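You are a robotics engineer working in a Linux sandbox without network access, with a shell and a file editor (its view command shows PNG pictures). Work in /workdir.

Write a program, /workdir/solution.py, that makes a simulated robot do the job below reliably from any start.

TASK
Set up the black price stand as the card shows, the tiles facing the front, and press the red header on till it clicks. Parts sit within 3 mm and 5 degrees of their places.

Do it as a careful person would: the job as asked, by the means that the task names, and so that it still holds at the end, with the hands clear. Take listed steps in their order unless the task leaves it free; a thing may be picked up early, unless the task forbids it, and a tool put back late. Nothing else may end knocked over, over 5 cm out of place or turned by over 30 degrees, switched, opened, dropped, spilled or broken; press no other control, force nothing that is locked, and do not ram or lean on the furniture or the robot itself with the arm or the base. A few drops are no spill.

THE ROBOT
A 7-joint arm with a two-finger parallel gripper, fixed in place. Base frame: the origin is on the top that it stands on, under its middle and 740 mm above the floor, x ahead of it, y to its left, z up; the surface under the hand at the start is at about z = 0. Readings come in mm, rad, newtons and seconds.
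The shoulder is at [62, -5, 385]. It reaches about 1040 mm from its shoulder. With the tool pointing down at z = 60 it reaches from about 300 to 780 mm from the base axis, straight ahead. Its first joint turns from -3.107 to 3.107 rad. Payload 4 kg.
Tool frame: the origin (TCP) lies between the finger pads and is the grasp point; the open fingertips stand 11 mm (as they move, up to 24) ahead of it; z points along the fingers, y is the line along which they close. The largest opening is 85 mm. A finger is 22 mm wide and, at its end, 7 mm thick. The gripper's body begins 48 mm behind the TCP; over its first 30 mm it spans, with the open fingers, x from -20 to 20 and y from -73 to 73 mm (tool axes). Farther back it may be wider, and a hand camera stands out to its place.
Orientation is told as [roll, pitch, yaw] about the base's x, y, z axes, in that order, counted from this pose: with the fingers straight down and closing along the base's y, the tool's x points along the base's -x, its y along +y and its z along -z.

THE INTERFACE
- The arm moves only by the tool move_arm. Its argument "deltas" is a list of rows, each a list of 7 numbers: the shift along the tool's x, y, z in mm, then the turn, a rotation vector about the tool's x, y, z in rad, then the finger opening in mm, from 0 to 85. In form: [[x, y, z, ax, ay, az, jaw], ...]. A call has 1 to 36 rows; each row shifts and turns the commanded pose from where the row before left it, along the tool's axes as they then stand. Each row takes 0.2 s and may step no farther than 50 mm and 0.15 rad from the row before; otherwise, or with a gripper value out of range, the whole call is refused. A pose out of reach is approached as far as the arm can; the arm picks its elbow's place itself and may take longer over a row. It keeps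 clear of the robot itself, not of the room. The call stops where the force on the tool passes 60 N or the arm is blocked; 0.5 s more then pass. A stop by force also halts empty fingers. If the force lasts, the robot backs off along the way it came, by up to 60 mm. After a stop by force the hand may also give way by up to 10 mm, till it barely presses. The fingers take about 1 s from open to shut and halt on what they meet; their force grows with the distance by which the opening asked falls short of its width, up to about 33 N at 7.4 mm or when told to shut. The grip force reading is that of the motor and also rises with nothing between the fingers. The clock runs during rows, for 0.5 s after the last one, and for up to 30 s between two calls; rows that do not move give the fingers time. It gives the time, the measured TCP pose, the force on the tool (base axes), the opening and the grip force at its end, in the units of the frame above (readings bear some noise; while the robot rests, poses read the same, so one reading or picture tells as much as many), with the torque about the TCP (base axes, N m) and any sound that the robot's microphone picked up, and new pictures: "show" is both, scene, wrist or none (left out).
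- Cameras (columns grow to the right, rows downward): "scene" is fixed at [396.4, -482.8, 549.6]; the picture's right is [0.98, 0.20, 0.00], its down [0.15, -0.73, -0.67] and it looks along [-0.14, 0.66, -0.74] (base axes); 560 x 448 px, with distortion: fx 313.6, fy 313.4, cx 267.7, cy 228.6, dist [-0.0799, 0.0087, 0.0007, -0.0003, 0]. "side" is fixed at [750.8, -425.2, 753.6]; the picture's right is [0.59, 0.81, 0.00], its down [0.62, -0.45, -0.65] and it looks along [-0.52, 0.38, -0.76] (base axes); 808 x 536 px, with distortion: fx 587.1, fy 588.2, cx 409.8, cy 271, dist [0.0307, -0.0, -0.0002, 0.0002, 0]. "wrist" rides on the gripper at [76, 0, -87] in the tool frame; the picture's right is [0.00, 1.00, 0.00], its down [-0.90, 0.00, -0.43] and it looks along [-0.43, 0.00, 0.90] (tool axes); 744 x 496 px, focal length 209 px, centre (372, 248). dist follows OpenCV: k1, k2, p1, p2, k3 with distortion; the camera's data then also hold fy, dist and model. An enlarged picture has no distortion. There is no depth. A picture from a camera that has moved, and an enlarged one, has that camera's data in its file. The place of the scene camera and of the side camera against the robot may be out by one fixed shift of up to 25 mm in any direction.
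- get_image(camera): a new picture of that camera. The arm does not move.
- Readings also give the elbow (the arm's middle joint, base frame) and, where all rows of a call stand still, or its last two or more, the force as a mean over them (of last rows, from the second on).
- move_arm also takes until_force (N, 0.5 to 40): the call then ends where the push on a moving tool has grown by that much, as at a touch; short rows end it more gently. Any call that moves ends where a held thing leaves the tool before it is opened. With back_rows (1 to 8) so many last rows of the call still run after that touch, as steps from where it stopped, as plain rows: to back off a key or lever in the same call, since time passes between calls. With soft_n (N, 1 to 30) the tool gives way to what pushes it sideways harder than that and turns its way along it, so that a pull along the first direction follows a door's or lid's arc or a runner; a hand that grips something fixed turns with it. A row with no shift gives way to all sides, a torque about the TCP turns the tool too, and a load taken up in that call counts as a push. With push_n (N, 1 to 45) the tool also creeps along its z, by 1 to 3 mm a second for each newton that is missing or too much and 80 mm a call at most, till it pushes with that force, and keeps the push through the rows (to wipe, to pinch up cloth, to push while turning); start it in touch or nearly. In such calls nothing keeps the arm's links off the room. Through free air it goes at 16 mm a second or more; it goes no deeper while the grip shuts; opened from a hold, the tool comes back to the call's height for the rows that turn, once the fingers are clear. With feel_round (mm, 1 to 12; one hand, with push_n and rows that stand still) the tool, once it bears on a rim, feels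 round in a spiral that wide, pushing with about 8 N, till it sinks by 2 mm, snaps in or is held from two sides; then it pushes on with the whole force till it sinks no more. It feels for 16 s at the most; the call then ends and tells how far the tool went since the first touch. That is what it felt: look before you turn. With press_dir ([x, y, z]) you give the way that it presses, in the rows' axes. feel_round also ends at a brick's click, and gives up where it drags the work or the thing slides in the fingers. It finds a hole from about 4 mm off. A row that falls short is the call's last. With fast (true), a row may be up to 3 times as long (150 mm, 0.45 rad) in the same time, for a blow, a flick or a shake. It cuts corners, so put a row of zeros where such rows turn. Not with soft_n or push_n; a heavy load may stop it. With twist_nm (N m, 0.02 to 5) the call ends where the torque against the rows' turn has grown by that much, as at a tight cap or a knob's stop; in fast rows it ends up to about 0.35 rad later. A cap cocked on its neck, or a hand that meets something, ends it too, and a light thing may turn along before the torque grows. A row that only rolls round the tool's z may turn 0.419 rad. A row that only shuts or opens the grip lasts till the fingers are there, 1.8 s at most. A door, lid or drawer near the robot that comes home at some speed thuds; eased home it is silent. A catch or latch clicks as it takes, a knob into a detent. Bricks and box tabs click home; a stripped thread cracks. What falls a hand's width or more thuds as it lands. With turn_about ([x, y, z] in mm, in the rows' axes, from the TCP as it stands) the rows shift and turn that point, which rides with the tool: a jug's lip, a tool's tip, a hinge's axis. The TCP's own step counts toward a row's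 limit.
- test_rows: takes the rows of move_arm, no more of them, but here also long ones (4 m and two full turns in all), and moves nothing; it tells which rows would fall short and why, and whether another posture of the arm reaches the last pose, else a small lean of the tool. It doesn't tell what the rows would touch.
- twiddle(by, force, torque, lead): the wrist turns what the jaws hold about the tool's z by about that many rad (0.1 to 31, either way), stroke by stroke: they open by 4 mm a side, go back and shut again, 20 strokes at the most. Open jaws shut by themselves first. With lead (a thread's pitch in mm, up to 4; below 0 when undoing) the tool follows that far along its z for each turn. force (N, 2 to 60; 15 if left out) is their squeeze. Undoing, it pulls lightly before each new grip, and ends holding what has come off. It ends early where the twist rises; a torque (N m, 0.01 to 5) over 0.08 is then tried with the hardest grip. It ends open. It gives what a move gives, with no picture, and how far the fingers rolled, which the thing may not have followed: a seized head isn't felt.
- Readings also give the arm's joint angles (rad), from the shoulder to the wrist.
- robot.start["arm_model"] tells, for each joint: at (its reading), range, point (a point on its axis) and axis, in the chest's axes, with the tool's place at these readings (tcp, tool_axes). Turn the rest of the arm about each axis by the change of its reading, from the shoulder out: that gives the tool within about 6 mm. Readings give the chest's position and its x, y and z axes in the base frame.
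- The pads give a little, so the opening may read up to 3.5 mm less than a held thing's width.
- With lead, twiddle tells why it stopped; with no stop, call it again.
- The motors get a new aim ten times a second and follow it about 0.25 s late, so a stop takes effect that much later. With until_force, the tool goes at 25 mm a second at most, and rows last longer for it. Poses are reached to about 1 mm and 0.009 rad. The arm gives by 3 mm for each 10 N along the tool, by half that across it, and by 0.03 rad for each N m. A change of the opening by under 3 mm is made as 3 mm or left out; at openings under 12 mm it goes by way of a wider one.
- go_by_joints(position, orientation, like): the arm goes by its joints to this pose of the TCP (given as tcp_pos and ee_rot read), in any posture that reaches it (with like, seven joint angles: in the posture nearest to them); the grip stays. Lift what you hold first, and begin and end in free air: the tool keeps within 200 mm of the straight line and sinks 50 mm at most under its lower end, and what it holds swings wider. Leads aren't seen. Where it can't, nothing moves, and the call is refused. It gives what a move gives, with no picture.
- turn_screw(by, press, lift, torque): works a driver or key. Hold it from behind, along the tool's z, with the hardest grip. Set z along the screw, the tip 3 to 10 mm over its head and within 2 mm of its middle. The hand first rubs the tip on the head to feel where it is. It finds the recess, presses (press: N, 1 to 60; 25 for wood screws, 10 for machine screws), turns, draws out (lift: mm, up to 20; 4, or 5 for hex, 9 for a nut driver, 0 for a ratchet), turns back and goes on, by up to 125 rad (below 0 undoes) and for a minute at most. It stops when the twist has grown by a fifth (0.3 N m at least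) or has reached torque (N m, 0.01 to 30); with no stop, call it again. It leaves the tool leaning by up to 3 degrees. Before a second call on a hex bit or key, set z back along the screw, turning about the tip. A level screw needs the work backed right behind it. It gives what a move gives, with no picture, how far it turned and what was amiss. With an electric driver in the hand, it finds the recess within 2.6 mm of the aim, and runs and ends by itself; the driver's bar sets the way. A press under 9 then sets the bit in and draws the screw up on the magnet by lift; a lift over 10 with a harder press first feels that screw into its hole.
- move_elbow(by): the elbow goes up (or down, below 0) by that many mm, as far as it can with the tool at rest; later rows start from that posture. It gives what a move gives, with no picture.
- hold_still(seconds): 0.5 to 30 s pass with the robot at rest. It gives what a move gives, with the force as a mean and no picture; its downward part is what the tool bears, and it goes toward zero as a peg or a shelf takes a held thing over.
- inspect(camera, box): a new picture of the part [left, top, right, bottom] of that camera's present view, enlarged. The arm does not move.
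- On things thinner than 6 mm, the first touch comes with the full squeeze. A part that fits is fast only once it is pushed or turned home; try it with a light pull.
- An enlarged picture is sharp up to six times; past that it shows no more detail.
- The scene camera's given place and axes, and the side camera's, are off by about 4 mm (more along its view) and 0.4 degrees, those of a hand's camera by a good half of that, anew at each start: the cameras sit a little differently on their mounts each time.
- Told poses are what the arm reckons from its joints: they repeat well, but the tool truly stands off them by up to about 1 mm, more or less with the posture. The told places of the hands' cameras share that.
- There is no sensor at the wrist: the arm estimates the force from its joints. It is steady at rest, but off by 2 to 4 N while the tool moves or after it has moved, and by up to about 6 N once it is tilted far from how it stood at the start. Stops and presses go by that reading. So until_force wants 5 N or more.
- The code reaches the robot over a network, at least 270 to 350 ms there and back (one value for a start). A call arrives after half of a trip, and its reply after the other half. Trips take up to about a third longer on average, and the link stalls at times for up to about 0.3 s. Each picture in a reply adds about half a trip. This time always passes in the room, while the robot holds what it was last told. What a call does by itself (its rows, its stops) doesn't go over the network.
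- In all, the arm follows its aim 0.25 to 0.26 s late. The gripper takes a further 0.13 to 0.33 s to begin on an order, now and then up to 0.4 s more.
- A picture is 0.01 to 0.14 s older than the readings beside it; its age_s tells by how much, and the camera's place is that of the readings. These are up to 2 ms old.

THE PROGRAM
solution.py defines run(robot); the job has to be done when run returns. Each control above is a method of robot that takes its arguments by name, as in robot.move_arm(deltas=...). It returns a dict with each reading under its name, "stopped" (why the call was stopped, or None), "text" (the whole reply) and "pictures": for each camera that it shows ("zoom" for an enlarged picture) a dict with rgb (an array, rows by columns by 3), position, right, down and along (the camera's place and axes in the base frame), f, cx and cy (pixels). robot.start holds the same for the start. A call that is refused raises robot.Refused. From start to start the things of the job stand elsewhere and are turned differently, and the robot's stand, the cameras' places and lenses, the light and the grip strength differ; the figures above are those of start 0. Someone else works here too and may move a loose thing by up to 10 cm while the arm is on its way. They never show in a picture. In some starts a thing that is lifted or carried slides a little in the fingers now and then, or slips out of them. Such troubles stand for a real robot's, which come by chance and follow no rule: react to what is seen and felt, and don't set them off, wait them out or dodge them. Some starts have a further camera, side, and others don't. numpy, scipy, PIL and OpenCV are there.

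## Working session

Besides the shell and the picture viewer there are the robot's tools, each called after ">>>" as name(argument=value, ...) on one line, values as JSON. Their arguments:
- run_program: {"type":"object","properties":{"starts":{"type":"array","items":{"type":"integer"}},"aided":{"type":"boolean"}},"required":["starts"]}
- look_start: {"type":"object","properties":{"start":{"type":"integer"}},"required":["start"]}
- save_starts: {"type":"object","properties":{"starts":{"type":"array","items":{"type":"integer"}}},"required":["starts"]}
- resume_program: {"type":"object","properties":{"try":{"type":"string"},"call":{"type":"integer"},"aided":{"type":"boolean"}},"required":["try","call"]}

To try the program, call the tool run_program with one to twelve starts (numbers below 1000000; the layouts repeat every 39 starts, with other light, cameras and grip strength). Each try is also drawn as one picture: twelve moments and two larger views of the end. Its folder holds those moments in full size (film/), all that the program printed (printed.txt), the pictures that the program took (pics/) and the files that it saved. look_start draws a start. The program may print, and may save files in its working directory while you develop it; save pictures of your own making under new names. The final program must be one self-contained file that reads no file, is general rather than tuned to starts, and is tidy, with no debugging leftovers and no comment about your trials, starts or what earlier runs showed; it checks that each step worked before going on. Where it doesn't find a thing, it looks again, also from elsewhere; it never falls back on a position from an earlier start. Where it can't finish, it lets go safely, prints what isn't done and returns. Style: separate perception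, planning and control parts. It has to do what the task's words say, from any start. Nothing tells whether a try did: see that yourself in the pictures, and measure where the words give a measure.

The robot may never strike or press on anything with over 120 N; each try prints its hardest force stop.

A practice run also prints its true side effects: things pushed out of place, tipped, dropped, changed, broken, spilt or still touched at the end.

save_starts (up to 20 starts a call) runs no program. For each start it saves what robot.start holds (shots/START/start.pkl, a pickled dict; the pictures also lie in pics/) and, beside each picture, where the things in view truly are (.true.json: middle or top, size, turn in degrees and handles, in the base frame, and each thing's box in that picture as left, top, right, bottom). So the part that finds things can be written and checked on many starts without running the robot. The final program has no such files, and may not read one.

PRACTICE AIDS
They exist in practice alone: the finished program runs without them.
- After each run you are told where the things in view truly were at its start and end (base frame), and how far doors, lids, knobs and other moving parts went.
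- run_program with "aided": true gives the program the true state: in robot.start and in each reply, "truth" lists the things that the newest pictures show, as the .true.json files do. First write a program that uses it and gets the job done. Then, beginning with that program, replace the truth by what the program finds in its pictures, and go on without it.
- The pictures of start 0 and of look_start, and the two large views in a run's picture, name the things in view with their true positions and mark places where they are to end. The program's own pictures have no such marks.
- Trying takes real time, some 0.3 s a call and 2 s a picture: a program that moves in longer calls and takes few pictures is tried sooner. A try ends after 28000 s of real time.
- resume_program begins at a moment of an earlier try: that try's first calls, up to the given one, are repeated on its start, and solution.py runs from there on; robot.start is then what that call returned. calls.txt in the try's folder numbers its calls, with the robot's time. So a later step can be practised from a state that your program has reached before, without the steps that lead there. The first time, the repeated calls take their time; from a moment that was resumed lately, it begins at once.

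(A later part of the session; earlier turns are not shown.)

```bash
cd /workdir && sed -n 1,420p src/2_perception.py
```

```text
# ======================================================================================
# Perception
# ======================================================================================

def sample(image, pixels):
    """The image at pixel positions (rows, columns, 2)."""
    maps = np.clip(pixels - 0.5, -1e4, 1e4).astype(np.float32)
    return cv2.remap(image, maps, None, cv2.INTER_LINEAR, borderMode=cv2.BORDER_REPLICATE)


def camera_pose(picture):
    return frame_of_axes(*(picture[key] for key in ("position", "right", "down", "along")))


class Lens:
    """The wrist camera: its field of view, its told mount and the mount as calibrated."""

    def __init__(self, picture, tool):
        self.f, self.centre = picture["f"], np.array([picture["cx"], picture["cy"]])
        self.size = np.array(picture["rgb"].shape[1::-1])
        self.told = inverse(tool) @ camera_pose(picture)
        self.correct(np.zeros(6))

    def correct(self, twist):
        self.twist, self.mount = twist, self.told @ frame(twist[:3], twist[3:])

    def pixels(self, in_tool):
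        local = carry(inverse(self.mount), in_tool)
        return self.centre + self.f * local[..., :2] / np.maximum(local[..., 2:], 1e-3)

    def shows(self, in_tool, hand, border=12):
        pixels = self.pixels(in_tool)
        inside = ((pixels > border) & (pixels < self.size - border)).all(-1)
        return inside & ~hand.hide(in_tool, self.mount[:3, 3])


class View:
    """A picture of the wrist camera, whole or enlarged. `hand` is what rides with the tool."""

    def __init__(self, picture, lens, hand):
        self.rgb = picture["rgb"].astype(np.float32)
        self.tones = np.sqrt(cv2.GaussianBlur(self.rgb, (0, 0), 0.6))
        self.f, self.centre = picture["f"], np.array([picture["cx"], picture["cy"]])
        self.size = np.array(self.rgb.shape[1::-1])
        self.lens, self.tool = lens, camera_pose(picture) @ inverse(lens.told)
        self.hand = hand.at(self.tool)

    @property
    def camera(self):
        return self.tool @ self.lens.mount

    @property
    def eye(self):
        return self.camera[:3, 3]

    def local(self, points):
        local = carry(inverse(self.camera), points)
        local[..., 2] = np.maximum(local[..., 2], 1e-3)
        return local

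    def pixels(self, points):
        local = self.local(points)
        return self.centre + self.f * local[..., :2] / local[..., 2:]

    def rays(self, pixels):
        local = np.concatenate([(pixels - self.centre) / self.f, np.ones_like(pixels[..., :1])], axis=-1)
        return local @ self.camera[:3, :3].T

    def shows(self, points, blockers, hand_margin=2.0):
        pixels = self.pixels(points)
        inside = ((pixels > 2) & (pixels < self.size - 2)).all(-1)
        return inside & ~(blockers + self.hand.grown(hand_margin)).hide(points, self.eye)

    def flatten(self, plane, half_x, half_y, step=0.25):
        """The picture of a rectangle in the x-y plane of `plane`, as seen squarely."""
        xs, ys = np.meshgrid(np.arange(-half_x, half_x, step), np.arange(half_y, -half_y, -step))
        return sample(self.rgb, self.pixels(carry(plane, np.dstack([xs, ys, 0 * xs]))))

    def sharpness(self, plane, half_x, half_y, blockers):
        """Pixels per mm, the worse way, with which such a rectangle is seen; 0 if it is not."""
        grid = itertools.product(np.linspace(-half_x, half_x, 5), (-half_y, 0, half_y), [1.0])
        if not self.shows(carry(plane, np.array(list(grid))), blockers).all():
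            return 0.0
        middle = plane[:3, 3]
        facing = unit(self.eye - middle) @ plane[:3, 2]
        return max(facing, 0.0) * self.f / np.linalg.norm(self.eye - middle)


# ---- Coarse search: colours and outlines, laid out on level planes -------------------

def colour_maps(view, blockers):
    """How red, wooden, dark and plain each pixel is, and whether it shows the table's things."""
    width, height = view.size
    rays = view.rays(np.dstack(np.meshgrid(np.arange(2, width, 4), np.arange(2, height, 4))))
    ground = view.eye + rays * (view.eye[2] / np.maximum(-rays[..., 2:], 0.05))
    free = ~(blockers + view.hand.grown(2)).hide(ground, view.eye)
    coarse = view.rgb[2::4, 2::4][free | (free.sum() < 50)]
    low, high = np.percentile(coarse.sum(1), [45, 85])
    white = np.median(coarse[(coarse.sum(1) >= low) & (coarse.sum(1) <= high)], axis=0)
    r, g, b = np.moveaxis((view.rgb + 6) / (white + 6), 2, 0)
    redness, yellowness = (r - g) / r, (g - b) / r
    warmth = yellowness / np.maximum(redness, 0.05)
    red = ramp(redness, 0.14, 0.3) * ramp(warmth, 0.3, 0.15)
    wood = ramp(redness, 0.08, 0.16) * ramp(redness, 0.6, 0.5) * ramp(warmth, 0.1, 0.3)
    dark = ramp(np.maximum(r, g), 0.85, 0.5) * ramp(redness, 0.2, 0.1)
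    plain = 1 - np.maximum.reduce([red, wood, dark])
    free = cv2.erode(cv2.resize(free.astype(np.float32), (width, height)), np.ones((3, 3)))
    return np.dstack([red, wood, dark, plain]).astype(np.float32) * 2 - 1, free


RED, WOOD, DARK, PLAIN, SIDE_X, SIDE_Y = range(6)


def patch(kind, weight, xs, ys, plane):
    """Probes (x, y, z, kind, weight) on a grid in the x-y plane of `plane`."""
    points = carry(plane, np.array(list(itertools.product(xs, ys, [0.0]))))
    return [(*point, kind, weight / len(points)) for point in points]


def top_probes(half_x, half_y, z, kind, margin, rows=(-0.65, 0.65)):
    """A level top of one colour: its inside, its outline and the other colour round it."""
    plane, xs, ys = frame(z * Z), np.linspace(-half_x, half_x, 10), np.linspace(-half_y, half_y, 4)
    share = half_x / (half_x + half_y)
    return (patch(kind, 0.35, 0.92 * xs, half_y * np.array(rows), plane)
            + patch(kind, -0.1, 0.8 * xs[::3], (-half_y - margin, half_y + margin), plane)
            + patch(kind, -0.1, (-half_x - margin, half_x + margin), 0.6 * ys[::3], plane)
            + patch(SIDE_Y, 0.3 * share + 0.075, 0.9 * xs, (-half_y, half_y), plane)
            + patch(SIDE_X, 0.375 - 0.3 * share, (-half_x, half_x), 0.7 * ys, plane))


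STAND_PROBES = (top_probes(120, 37.5, STAND_TOP, DARK, 25)
                + patch(DARK, 0.15, (-POST_X, -69, -23, 23, 69, POST_X), [0], frame(STAND_TOP * Z))
                + patch(SIDE_Y, 0.15, (-69, -23, 23, 69), (-8, 8), frame(STAND_TOP * Z)))
HOLDER_PROBES = (top_probes(70, 62.5, HOLDER_TOP, WOOD, 20, rows=[0])
                 + patch(WOOD, 0.15, (-64, 0, 64), (-55, 55), frame(HOLDER_TOP * Z))
                 + patch(PLAIN, 0.2, (-50, -22, 22, 50), (-40, 40), frame(69 * Z))
                 + patch(SIDE_Y, 0.3, (-48, -24, 24, 48), (-47, -33, 33, 47), frame(69 * Z)))
CARD_PROBES = (patch(RED, 0.2, np.linspace(-190, 190, 9), [268], CARD_FACE)
               + patch(PLAIN, 0.1, np.linspace(-190, 190, 7), [215], CARD_FACE)
               + patch(RED, 0.25, (-145, -120, -95, 95, 120, 145), [183], CARD_FACE)
               + patch(PLAIN, 0.15, (-190, 190), (55, 183), CARD_FACE)
               + patch(DARK, 0.25, (-155, -120, -85, 85, 120, 155), [55], CARD_FACE)
               + patch(PLAIN, 0.05, np.linspace(-190, 190, 7), [8], CARD_FACE))

# The ways in which each shape can rest on the table, and how it then looks from above.
RESTS = {
    CARD: [(np.eye(4), CARD_PROBES)],
    STAND: [(np.eye(4), STAND_PROBES)],
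    HOLDER: [(np.eye(4), HOLDER_PROBES)],
    HEADER: [(frame(18 * Z), top_probes(114, 11, 36, RED, 40)),
             (frame(11 * Z, np.pi / 2 * X), top_probes(114, 18, 22, RED, 30))],
}


class Search:
    """Scores every place and yaw of a thing within a square of the table."""

    def __init__(self, views, middle, half, step, blockers):
        self.step, self.pad = step, int(np.ceil(240 / step))
        count = int(half / step) + self.pad
        self.xs, self.ys = (c + step * np.arange(-count, count + 1) for c in middle[:2])
        self.views, self.maps = views, [colour_maps(view, blockers) for view in views]
        self.layers = {}

    def layer(self, z):
        """At height z: the four colour maps, then the edge maps of twelve directions."""
        if z not in self.layers:
            xs, ys = np.meshgrid(self.xs, self.ys)
            points = np.dstack([xs, ys, np.full(xs.shape, float(z))])
            total = np.zeros((16, *xs.shape), np.float32)
            weights = np.full(xs.shape, 0.1, np.float32)
            for view, (colours, free) in zip(self.views, self.maps):
                pixels = view.pixels(points)
                weight = sample(free, pixels) * ((pixels > 0) & (pixels < view.size)).all(-1)
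                blur = 0.4 * self.step * view.f / (view.eye[2] - z + 1e-3)
                tones = sample(cv2.GaussianBlur(view.tones, (0, 0), np.clip(blur, 0.3, 5)), pixels)
                slope_x, slope_y = (cv2.Sobel(tones, -1, i, 1 - i, scale=0.25) for i in (1, 0))
                slopes = [np.linalg.norm(slope_x * np.float32(np.cos(a)) + slope_y * np.float32(np.sin(a)),
                                         axis=2) for a in np.arange(12) * np.pi / 12]
                sides = [np.maximum(s - t, 0) / (s + 0.7) for s, t in zip(slopes, np.roll(slopes, 6, 0))]
                total += weight * np.concatenate([np.moveaxis(sample(colours, pixels), 2, 0),
                                                  2 * np.array(sides) - 0.5])
                weights += weight
            self.layers[z] = total / weights
        return self.layers[z]

    def peaks(self, probes, count, turn=np.pi):
        """The best (score, level pose) of the thing that the probes describe."""
        pad, size = self.pad, len(self.xs) - 2 * self.pad
        reach = max(np.hypot(probe[0], probe[1]) for probe in probes)
        yaws = np.linspace(0, turn, int(turn * reach / self.step / 1.2), endpoint=False)
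        scores = np.zeros((len(yaws), size, size), np.float32)
        for score, yaw in zip(scores, yaws):
            cos, sin = np.cos(yaw), np.sin(yaw)
            for x, y, z, kind, weight in probes:
                if kind >= SIDE_X:
                    kind = SIDE_X + (round(yaw * 12 / np.pi) + 6 * (kind - SIDE_X)) % 12
                column = pad + round((x * cos - y * sin) / self.step)
                row = pad + round((x * sin + y * cos) / self.step)
                score += np.float32(weight) * self.layer(round(z))[kind, row:row + size, column:column + size]
        peaks = []
        for _ in range(count):
            k, row, column = np.unravel_index(scores.argmax(), scores.shape)
            peaks.append((scores[k, row, column], level(self.xs[column + pad], self.ys[row + pad], yaws[k])))
            same = np.abs((yaws - yaws[k] + turn / 2) % turn - turn / 2) < 0.4
            near = int(0.2 * reach / self.step) + 1
            scores[same, max(row - near, 0):row + near + 1, max(column - near, 0):column + near + 1] = -9
        return peaks


# ---- Search for a box that may lie in any way: straight edges, matched between views -

class Lines:
    """The straight edges in a view, and each pixel's distance from those of each direction."""

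    WAYS = 10

    def __init__(self, view):
        detector = cv2.createLineSegmentDetector(cv2.LSD_REFINE_STD, quant=1.0)
        found = detector.detect((15 * view.tones.mean(2)).astype(np.uint8))[0]
        ends = np.zeros((0, 2, 2)) if found is None else found.reshape(-1, 2, 2).astype(float)
        ends = ends[np.linalg.norm(ends[:, 1] - ends[:, 0], axis=1) > 9]
        self.view, self.rays = view, view.rays(ends + 0.5)
        self.distances = np.zeros((self.WAYS, *view.size[::-1]), np.float32)
        for way, distances in enumerate(self.distances):
            alike = np.abs((self.way(*ends.swapaxes(0, 1)) - way + self.WAYS / 2) % self.WAYS - self.WAYS / 2) < 0.9
            drawn = cv2.polylines(np.ones(distances.shape, np.uint8), ends[alike].round().astype(np.int32), False, 0)
            distances[:] = cv2.distanceTransform(drawn, cv2.DIST_L2, 3)

    def way(self, start, end):
        return np.arctan2(end[..., 1] - start[..., 1], end[..., 0] - start[..., 0]) * self.WAYS / np.pi

    def support(self, points, directions, tolerance):
        """How well the picture bears out an edge through each point in its direction, from 0 to 1."""
        pixels = self.view.pixels(points)
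        ways = np.round(self.way(pixels, self.view.pixels(points + directions))).astype(int) % self.WAYS
        spots = np.clip(pixels, 0, self.view.size - 1).astype(int)
        distances = self.distances[ways, spots[..., 1], spots[..., 0]] + np.abs(pixels - spots).max(-1) // 1
        return 1 / (1 + np.minimum(distances * self.view.local(points)[..., 2] / self.view.f / tolerance, 99) ** 2)


def edges_in_space(all_lines, area, known, longest, count=150):
    """The ends of the likeliest straight edges within the boxes `area` and off the `known` ones."""
    edges = []
    for one, two in itertools.permutations(all_lines, 2):
        planes = np.cross(two.rays[:, 0], two.rays[:, 1])
        depths = planes @ (two.view.eye - one.view.eye) / (one.rays @ planes.T + 1e-12)
        edges.append((one.view.eye + depths.swapaxes(1, 2)[..., None] * one.rays[:, None]).reshape(-1, 2, 3))
    edges = np.concatenate(edges)
    edges = edges[area.contain(edges).all(1)]
    lengths = np.linalg.norm(edges[:, 1] - edges[:, 0], axis=1)
    keep = (lengths > 11) & (lengths < longest + 4) & ~known.grown(2).contain(edges.mean(1))
    edges, lengths = edges[keep], lengths[keep]
    points, directions = np.linspace(edges[:, 0], edges[:, 1], 9)[1:-1], unit(edges[:, 1] - edges[:, 0])
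    support = np.mean([lines.support(points, directions, 1.0) for lines in all_lines], axis=(0, 1))
    return edges[np.argsort(-support - 0.2 * lengths / longest)[:count]]


def box_poses(half, edges, rolls=48):
    """Poses of a box with these half sizes that has a corner at an end of an edge and lies along it."""
    edges = np.concatenate([edges, edges[:, ::-1]])
    lengths, along = np.linalg.norm(edges[:, 1] - edges[:, 0], axis=1), unit(edges[:, 1] - edges[:, 0])
    across = unit(np.cross(along, np.eye(3)[np.abs(along).argmin(1)]))
    angles = np.linspace(0, 2 * np.pi, rolls, endpoint=False)[:, None, None]
    across = np.cos(angles) * across + np.sin(angles) * np.cross(along, across)
    axes = np.stack(np.broadcast_arrays(along, across, np.cross(along, across)), axis=-1)
    poses = []
    for k, side in itertools.product(range(3), (1, -1)):
        pose = np.tile(np.eye(4), (*axes.shape[:2], 1, 1))
        pose[..., :3, :3] = np.roll(axes, k, axis=-1)
        pose[..., :3, 3] = edges[:, 0] + axes @ (np.roll(half, -k) * (1, 1, side))
        poses.append(pose[:, (lengths < 2 * half[k] + 4) & (lengths > 0.7 * half[k])].reshape(-1, 4, 4))
    return np.concatenate(poses)


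def likely_poses(shape, views, area, known, count=15):
    """The poses within `area` at which the views show most of a box-shaped thing's edges."""
    all_lines, half = [Lines(view) for view in views], shape.solids.halves[0]
    poses = box_poses(half, edges_in_space(all_lines, area, known, 2 * half.max()))
    poses = poses[(poses[:, 2, 3] - np.abs(poses[:, 2, :3]) @ half > -5) & ~known.grown(3).contain(poses[:, :3, 3])]
    pieces, faces = shape.pieces[::2], shape.faces[::2]
    points = pieces[:, 2] @ poses[:, :3, :3].swapaxes(1, 2) + poses[:, None, :3, 3]
    directions = unit(pieces[:, 4] - pieces[:, 0]) @ poses[:, :3, :3].swapaxes(1, 2)
    scores = np.zeros(len(poses))
    for lines in all_lines:
        eyes = ((lines.view.eye - poses[:, None, :3, 3]) @ poses[:, :3, :3])[:, 0]
        facing = (np.einsum("pfk,nk->npf", faces, eyes) > np.abs(faces) @ half).any(2)
        scores += (lines.support(points, directions, 2.0) * facing).sum(1) / np.maximum(facing.sum(1), 1)
    best = []
    while len(best) < count and scores.max(initial=0) > 0:
        best.append(poses[scores.argmax()])
        parallel = np.abs((poses[:, :3, :3] * best[-1][:3, :3]).sum(1)).min(1) > 0.96
        scores[parallel & (np.linalg.norm((poses - best[-1])[:, :3, 3], axis=1) < 6)] = 0
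    return best


# ---- Fine measurement: a shape's edges are drawn onto the edges in the pictures ------

ON_TABLE = np.array([20, 20, 0.05, 2e-4, 2e-4, 0.2])
AS_SEEN = np.array([2.5, 2.5, 0.5, 0.002, 0.002, 0.05])
IN_SEAT = np.array([2, 2, 0.05, 0.001, 0.001, 0.02])
AS_IT_SEEMS = np.array([20, 20, 6, 0.004, 0.004, 0.06])
TUMBLED = np.array([20, 20, 3, 0.05, 0.05, 0.2])
SLID_DOWN = np.array([0.3, 0.5, 4, 0.004, 0.004, 0.004])
SLID_ANY_WAY = np.array([4, 0.5, 6, 0.004, 0.1, 0.004])
MOUNT_SLACK = np.array([2.5, 2.5, 4.5, 0.004, 0.004, 0.004])
MERIT = [1.4]
TRIES = np.vstack([np.zeros(6), np.random.default_rng(0).uniform(-1, 1, (4000, 6))])


class Fit:
    """One shape being measured in some views. `slack` is how far its pose may differ from the
    guess, as three shifts and three turns about the axes of the pose `axes`."""

    def __init__(self, shape, pose, slack, blockers, views, axes=np.eye(4), hand_margin=2.0):
        self.shape, self.guess, self.slack, self.views = shape, pose, slack, list(views)
        self.blockers, self.axes, self.hand_margin = blockers, axes[:3, :3], hand_margin
        self.twist, self.match, self.seen = np.zeros(6), 0.0, 0

    @property
    def pose(self):
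        pose = frame(turn=self.axes @ self.twist[3:]) @ self.guess
        pose[:3, 3] = self.guess[:3, 3] + self.axes @ self.twist[:3]
        return pose

    def visible_pieces(self, view):
        pose = self.pose
        pieces = carry(pose, self.shape.pieces)
        normals = self.shape.faces @ pose[:3, :3].T
        facing = (normals @ unit(view.eye - pieces[:, 2])[..., None])[..., 0]
        blockers = self.blockers + self.shape.solids.at(pose).grown(-0.4)
        keep = (facing.max(1) > 0.05) & view.shows(pieces[:, ::2], blockers, self.hand_margin).all(1)
        keep &= np.linalg.norm(view.pixels(pieces[:, 4]) - view.pixels(pieces[:, 0]), axis=1) > 1.5
        cut_off = np.where(facing.min(1, keepdims=True) > 0.05, 0.5, np.abs(facing) > np.abs(facing[:, ::-1]))
        return (pieces - self.shape.bevels[:, None, None] * cut_off[:, None] @ normals)[keep]

    def expected(self, ridges, slopes, span, reach):
        """Where on its profile each piece's edge lies if the shape is moved to meet most ridges."""
        radius = np.linalg.norm(self.shape.pieces[:, 2], axis=1).mean()
        tries = TRIES * np.minimum(1.5 * self.slack, 0.8 * reach / np.repeat([1, radius], 3))
        spots = 18 + np.round(slopes @ tries.T * (20 / span)[:, None]).astype(int)
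        bumps = np.pad(cv2.GaussianBlur(ridges, (9, 1), 1.8), ((0, 0), (0, 1)))
        votes = np.take_along_axis(bumps, np.clip(spots, -1, 37), axis=1).sum(0)
        return spots[:, np.argmax(votes * (1 - 0.02 * (TRIES ** 2).sum(1)))]

    def observe(self, view, reach):
        """For each visible piece of edge: how a twist of the shape and of the camera would shift
        it, how far off the picture's edge lies, that edge's strength and the size of a pixel."""
        pieces = self.visible_pieces(view)
        if len(pieces) == 0:
            return None
        middles, pixels, local = pieces[:, 2], view.pixels(pieces), view.local(pieces[:, 2])
        normals = unit(pixels[:, 4] - pixels[:, 0])[:, ::-1] * (-1, 1)
        ways = np.column_stack([normals, -(normals * local[:, :2]).sum(1) / local[:, 2]])
        by_camera = -np.hstack([ways, np.cross(local, ways)])
        ways = ways @ view.camera[:3, :3].T
        by_shape = np.hstack([ways @ self.axes, np.cross(middles - self.pose[:3, 3], ways) @ self.axes])

        pixel = local[:, 2] / view.f
        span = np.maximum(reach, 3 * pixel)
        offsets = (span / pixel)[:, None] * np.linspace(-1, 1, 41)
        spots = pixels[:, :, None] + (offsets[..., None] * normals[:, None])[:, None]
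        profiles = sample(view.tones, spots.reshape(-1, 41, 2)).reshape(-1, 5, 41, 3).mean(1)
        steps = np.linalg.norm(profiles[:, 2:] - profiles[:, :-2], axis=2) * np.maximum(20 * pixel / span, 1)[:, None]
        before, here, after = steps[:, :-2], steps[:, 1:-1], steps[:, 2:]
        ridges = here * ((here >= before) & (here > after))
        merits = ridges / (ridges + 1.5)
        centres, width = (self.expected(merits, by_shape, span, reach), 6) if reach > 3 else (np.array([18]), 18)
        best = np.arange(len(pieces)), (merits * np.exp(-((np.arange(37) - centres[:, None]) / width) ** 2)).argmax(1)
        between = (before - after)[best] / np.minimum(2 * (before + after - 2 * here)[best], -1e-6)
        found = (best[1] - 18 + np.clip(between, -1, 1)) * span / 20
        return by_shape, by_camera, found, ridges[best], pixel

    def firmness(self, view):
        """How firmly the picture's edges hold the shape against a shift along the third of `axes`."""
        if (observed := self.observe(view, 1.0)) is None:
            return 0.0
        by_shape, _, found, strength, _ = observed
        return np.abs(by_shape[:, 2]) @ (strength / (strength + 1.5) * np.exp(-(found / 0.7) ** 2) - 0.2)


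def levelled(shape, pose):
    """The pose made square with the table if the shape nearly stands on it; else None."""
    up = pose[:3, np.abs(pose[2, :3]).argmax()]
    square = frame(pose[:3, 3], np.cross(up * np.sign(up[2]), Z)) @ frame(-pose[:3, 3]) @ pose
    square = raised(square, -lowest(shape, square))
    shifts = shape.solids.at(square).corners() - shape.solids.at(pose).corners()
    return square if np.abs(shifts).max() < 2.5 else None


def align(fits, reaches, lens=None):
    """Refines the fits' poses together, and with `lens` the camera's mount as well. Afterwards
    a fit's `match` is the share of its visible edges that the pictures bear out."""
    slack = np.concatenate([fit.slack for fit in fits] + [MOUNT_SLACK if lens else np.full(6, 1e-9)])
    for reach in reaches:
        blocks = []
        for k, fit in enumerate(fits):
            for by_shape, by_camera, *edges in filter(None, (fit.observe(view, reach) for view in fit.views)):
                slopes = np.zeros((len(by_shape), len(slack)))
                slopes[:, 6 * k:6 * k + 6], slopes[:, -6:] = by_shape, by_camera
                blocks.append((slopes, *edges, np.full(len(slopes), k)))
        if not blocks:
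            return
        slopes, found, strength, pixel, owner = (np.concatenate(column) for column in zip(*blocks))
        twist = np.concatenate([fit.twist for fit in fits] + [lens.twist if lens else np.zeros(6)])
        noise, step = np.hypot(0.5 * pixel, 0.3), np.zeros(len(slack))
        for width in (2.0, 0.5, 0.25, 0.15, 0.15):
            miss = (found - slopes @ step) / np.maximum(width * reach, noise)
            weights = ramp(strength, 0.15, 1.0) / (1 + miss ** 2) / noise ** 2
            normal = slopes.T @ (weights[:, None] * slopes) + np.diag(slack ** -2.0)
            step = np.linalg.solve(normal, slopes.T @ (weights * found) - twist / slack ** 2)
        borne_out = (strength > 0.3) & (np.abs(found - slopes @ step) < np.maximum(0.8, 0.8 * pixel))
        for k, fit in enumerate(fits):
            fit.twist = fit.twist + step[6 * k:6 * k + 6]
            fit.seen = int((owner == k).sum())
            fit.match = borne_out[owner == k].sum() / max(fit.seen, 8)
        if lens:
            lens.correct(lens.twist + step[-6:])
```

```bash
cd /workdir && sed -n 420,670p src/2_perception.py
```

```text
            lens.correct(lens.twist + step[-6:])


def measure(shape, pose, slack, blockers, views, reaches=(6, 3, 1.5, 1), **options):
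    fit = Fit(shape, pose, slack, blockers, views, **options)
    align([fit], reaches)
    return fit


# ---- Reading print -------------------------------------------------------------------

def ink_of(flat, stroke):
    """How much darker than the paper round it each pixel is, from 0 to 1."""
    grey = cv2.GaussianBlur(flat.mean(2), (0, 0), 1.0)
    paper = cv2.morphologyEx(grey, cv2.MORPH_CLOSE, np.ones((stroke, stroke), np.uint8))
    return 1 - grey / np.maximum(paper, 1)


def glyph_in(flat, stroke):
    """The dark sign on a flattened picture, as (scaled ink, aspect); None if that is blank."""
    ink = ink_of(flat, stroke)
    count, labels, stats, _ = cv2.connectedComponentsWithStats(
        (ink > max(0.2, 0.45 * np.percentile(ink, 99.5))).astype(np.uint8))
    height, width = ink.shape
    inner = [i for i, (x, y, w, h, area) in enumerate(stats)
             if i and area > 0.004 * ink.size and min(x, y, width - x - w, height - y - h) > 0]
    rows, columns = np.nonzero(np.isin(labels, inner))
    if len(rows) < 0.015 * ink.size:
        return None
    sign = ink[rows.min():rows.max() + 1, columns.min():columns.max() + 1]
    scaled = cv2.GaussianBlur(cv2.resize(sign, (24, 24), interpolation=cv2.INTER_AREA), (0, 0), 0.9)
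    return unit((scaled - scaled.mean()).ravel()), sign.shape[1] / sign.shape[0]


def likeness(glyph, others):
    """How like the likest of the others a glyph is; 1 if they are the same."""
    return max(glyph[0] @ other[0] - 0.3 * abs(np.log(glyph[1] / other[1])) for other in others)


class Reader:
    """Reads signs and marks in whichever of the views shows them best. A mark is told as True,
    False, or None where no view shows its place."""

    def __init__(self, views, blockers):
        self.views, self.blockers = views, blockers

    def flat(self, plane, half_x, half_y):
        grades = [view.sharpness(plane, half_x, half_y, self.blockers) for view in self.views]
        return self.views[np.argmax(grades)].flatten(plane, half_x, half_y) if max(grades) > 0.55 else None

    def sign(self, plane, half_x, half_y, stroke):
        """A glyph; False where that place is blank, None where it isn't seen."""
        flat = self.flat(plane, half_x, half_y)
        return None if flat is None else glyph_in(flat, stroke) or False

    def card_signs(self, pose):
        return [self.sign(pose @ cell, 28, 38, 61) for cell in CARD_CELLS]

    def tile_signs(self, pose):
        return [self.sign(pose @ TILE_FACE, 18.5, 23, 41), self.sign(pose @ TILE_TOP, 19, 6.5, 17)]

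    def lettering(self, pose):
        """Whether the stand's front has bright print in its middle, against its blank ends."""
        flat = self.flat(pose @ STAND_FRONT, 80, 8)
        if flat is None:
            return None
        grey = cv2.GaussianBlur(flat[..., :2].mean(2), (0, 0), 1.5)
        ground = cv2.morphologyEx(grey, cv2.MORPH_OPEN, np.ones((1, 61), np.uint8))
        left, one, two, right = np.array_split((grey - ground) / (ground + 20), 4, axis=1)
        return np.percentile([one, two], 92) - np.percentile([left, right], 92) > 0.2

    def holes(self, pose):
        """Whether the header's underside shows the holes for the pegs."""
        flats = [self.flat(pose @ HEADER_UNDERSIDE @ frame(x * X), 9, 9) for x in (-POST_X, POST_X)]
        reds = [cv2.GaussianBlur(flat[..., 0], (0, 0), 3) for flat in flats if flat is not None]
        return np.mean([red[24:48, 24:48].min() / np.median(red) for red in reds]) < 0.75 if reds else None

    def evidence(self, thing, pose):
        """How far what is seen speaks for a thing lying this way round, from about -1 to 1."""
        if thing.shape is TILE:
            return sum(likeness(sign, thing.glyphs or [sign]) - 0.5 if sign else -0.5
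                       for sign in self.tile_signs(pose) if sign is not None)
        mark = self.lettering(pose) if thing.shape is STAND else self.holes(pose)
        return 0.0 if mark is None else float(mark) - 0.5

    def right_way_round(self, thing):
        """Of the poses with the same outline, the one that print or holes bear out; else None."""
        axes = {TILE: (X, Y, Z), HEADER: (X,), STAND: (Z,)}[thing.shape]
        poses = [thing.pose] + [thing.pose @ frame(turn=np.pi * axis) for axis in axes]
        evidence = [self.evidence(thing, pose) for pose in poses]
        return poses[np.argmax(evidence)] if np.diff(sorted(evidence))[-1] > 0.12 else None


# ---- The scene -----------------------------------------------------------------------

class Scene:
    """The things of the job, each measured and read in the light of the others."""

    GOOD_MATCH, CLOSE_MATCH = 0.7, 0.8

    def __init__(self, lens):
        self.lens, self.calibration = lens, []
        self.card, self.stand, self.header, *self.holders = (Thing(name, shape, np.eye(4)) for name, shape in (
            ("card", CARD), ("stand", STAND), ("header", HEADER), ("tile holder", HOLDER), ("tile holder", HOLDER)))
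        self.tiles = [Thing("tile", TILE, pocket, holder) for holder in self.holders for pocket in POCKETS]
        self.everything = [self.card, *self.holders, self.header, self.stand, *self.tiles]

    @property
    def things(self):
        """The things whose places are known."""
        return [thing for thing in self.everything if (thing.carrier or thing).is_found]

    @property
    def missing(self):
        return [thing for thing in self.everything if not thing.carrier and not thing.is_found]

    def forget_signs(self, thing):
        for member in self.family(thing):
            member.glyphs, member.is_read = [], False

    def family(self, thing):
        """A thing and what it carries."""
        return [thing] + [other for other in self.everything if other.carrier is thing]

    def others(self, thing):
        return [other for other in self.things if other is not thing and other.carrier is not thing]

    def blockers(self, thing):
        return ROBOT_BASE + boxes_of(self.others(thing))

    def outline(self, thing):
        """The corners of what there is to see of a thing."""
        if thing.shape is CARD:
            return carry(thing.pose @ CARD_FACE, np.array([(x, y, 1) for x in (-185, 185) for y in (30, 210)]))
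        return boxes_of(self.family(thing)).grown(4).corners()

    def put(self, thing, pose):
        shift = pose @ inverse(thing.pose)
        for member in self.family(thing):
            member.pose = shift @ member.pose

    def fit(self, thing, pose, views, slack, reaches):
        back = inverse(thing.pose)
        shape = thing.shape.with_parts((part.shape, back @ part.pose) for part in self.family(thing)[1:])
        return measure(shape, pose, slack, self.blockers(thing), views, reaches)

    def standing_candidates(self, thing, search):
        """The poses at which a search shows such a thing on the table, the likeliest first."""
        known, found = self.blockers(thing), []
        for rest, probes in RESTS[thing.shape]:
            for score, spot in search.peaks(probes, 6, np.pi * (1 + (thing.shape is CARD))):
                if thing.shape is not CARD and spot[:3, 0] @ thing.pose[:3, 0] < 0:
                    spot = spot @ HALF_TURN
                boxes = thing.shape.solids.at(spot @ rest)
                if known.clearance(boxes.frames[None], boxes.halves)[0] > -15 and np.linalg.norm(spot[:2, 3]) < 1000:
                    fit = self.fit(thing, spot @ rest, search.views, ON_TABLE, (14, 9, 5, 3))
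                    found.append((2 * score + fit.match, fit.pose))
        return [pose for merit, pose in sorted(found, key=lambda entry: -entry[0]) if merit > MERIT[0]]

    def tumbled_candidates(self, thing, views, area):
        """The poses at which the views show a tile or the header, lying in any way; the likeliest first."""
        known = self.blockers(thing)
        fits = [self.fit(thing, pose, views, TUMBLED, (5, 3, 1.5, 1))
                for pose in likely_poses(thing.shape, views, area, known)]
        found = []
        for fit in sorted(fits, key=lambda fit: -fit.match * fit.seen / (fit.seen + 20)):
            is_free = lowest(thing.shape, fit.pose) > -4 and not known.contain(fit.pose[:3, 3])
            if fit.match > 0.6 and is_free and all(apart(fit.pose, pose)[0] > 5 for pose in found):
                found.append(fit.pose)
        return found

    def shift_mount(self, thing, pose, views):
        """A first calibration: shifts the camera's mount so that views from opposite sides agree on where
        a thing stands on the table. Gives its pose."""
        poses = [self.fit(thing, pose, [view], AS_IT_SEEMS, (18, 10, 5, 3, 1.5)).pose for view in views]
        slopes = np.vstack([np.hstack([np.eye(3, 2), -view.camera[:3, :3]]) for view in views] + [0.1 * np.eye(3, 5, 2)])
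        shifts = np.concatenate([(seen - pose)[:3, 3] for seen in poses] + [np.zeros(3)])
        x, y, *mount = np.linalg.lstsq(slopes, shifts, rcond=None)[0]
        self.lens.correct(self.lens.twist + (*mount, 0, 0, 0))
        return frame_of_axes(pose[:3, 3] + (x, y, 0), *poses[0][:3, :3].T)

    def settle(self, thing, views):
        """Measures a thing in close views; what stands on the table calibrates the camera's mount
        as well. False if it isn't there."""
        square, mount = levelled(thing.shape, thing.pose), self.lens.twist
        if square is None or thing.shape in (TILE, CARD):
            reaches = {TILE: (3, 1.5, 1), CARD: (25, 15, 10, 5, 3, 1.5)}.get(thing.shape, (6, 3, 1.5, 1))
            fit = self.fit(thing, thing.pose, views, AS_IT_SEEMS if thing.shape is CARD else TUMBLED, reaches)
            is_there = fit.match >= self.GOOD_MATCH
        else:
            if self.calibration:
                fit = self.fit(thing, square, views, ON_TABLE, (14, 6, 3, 1.5))
            else:
                fit = self.fit(thing, self.shift_mount(thing, square, views), views, ON_TABLE, (4,))
            align(self.calibration + [fit], (4, 3, 1.5, 1), self.lens)
            is_there = fit.match >= self.CLOSE_MATCH
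            self.calibration += [fit] * int(is_there)
        if is_there:
            self.put(thing, fit.pose)
        else:
            self.lens.correct(mount)
        return is_there

    def confirm(self, thing, view):
        """Measures a thing once more where it is taken to be. False if it is seen not to be there."""
        square = levelled(thing.shape, thing.pose)
        fit = self.fit(thing, thing.pose if square is None else square, [view],
                       IN_SEAT if thing.carrier else AS_SEEN, (6, 3, 1.5, 1))
        if fit.match >= self.GOOD_MATCH:
            self.put(thing, fit.pose)
        return fit.match >= self.GOOD_MATCH or fit.seen < 8

    def has_gone(self, thing, view):
        fit = self.fit(thing, thing.pose, [view], AS_SEEN, (6, 3, 1.5))
        return fit.seen > 30 and fit.match < 0.5

    def in_hand(self, thing, view):
        """The pose of a held thing, which may have slid down between the pads, or in some other way."""
        closing = view.tool[:3, 1]
        down = unit(closing * closing[2] - Z)
        options = dict(blockers=self.blockers(thing), views=[view], hand_margin=0.5,
                       axes=frame_of_axes(0 * Z, np.cross(closing, down), closing, down))
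        fits = [measure(thing.shape, frame(slide * down) @ thing.pose, SLID_DOWN, reaches=(2, 1), **options)
                for slide in range(-8, 24, 4)]
        best = max(fits, key=lambda fit: fit.firmness(view) - 0.008 * apart(fit.pose, thing.pose)[0])
        other = measure(thing.shape, best.pose, SLID_ANY_WAY, **options)
        if other.match > best.match + 0.04 and other.firmness(view) > best.firmness(view):
            best = other
        return best.pose if best.match >= self.GOOD_MATCH else thing.pose

    def read(self, thing, views):
        """Reads what a thing shows, and turns its pose the right way round, as far as that is seen."""
        reader = Reader(views, self.blockers(thing))
        if thing.shape is HOLDER:
            for tile in self.family(thing)[1:]:
                if not tile.is_read:
                    self.read(tile, views)
            thing.is_read = all(tile.is_read for tile in self.family(thing)[1:])
        elif thing.shape is CARD:
            thing.glyphs = reader.card_signs(thing.pose)
            thing.is_read = all(thing.glyphs)
        elif (pose := reader.right_way_round(thing)) is not None:
            thing.pose, thing.is_read = pose, True
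            if thing.shape is TILE and not thing.glyphs:
                thing.glyphs = list(filter(None, reader.tile_signs(pose)))
                thing.is_read = bool(thing.glyphs)
```

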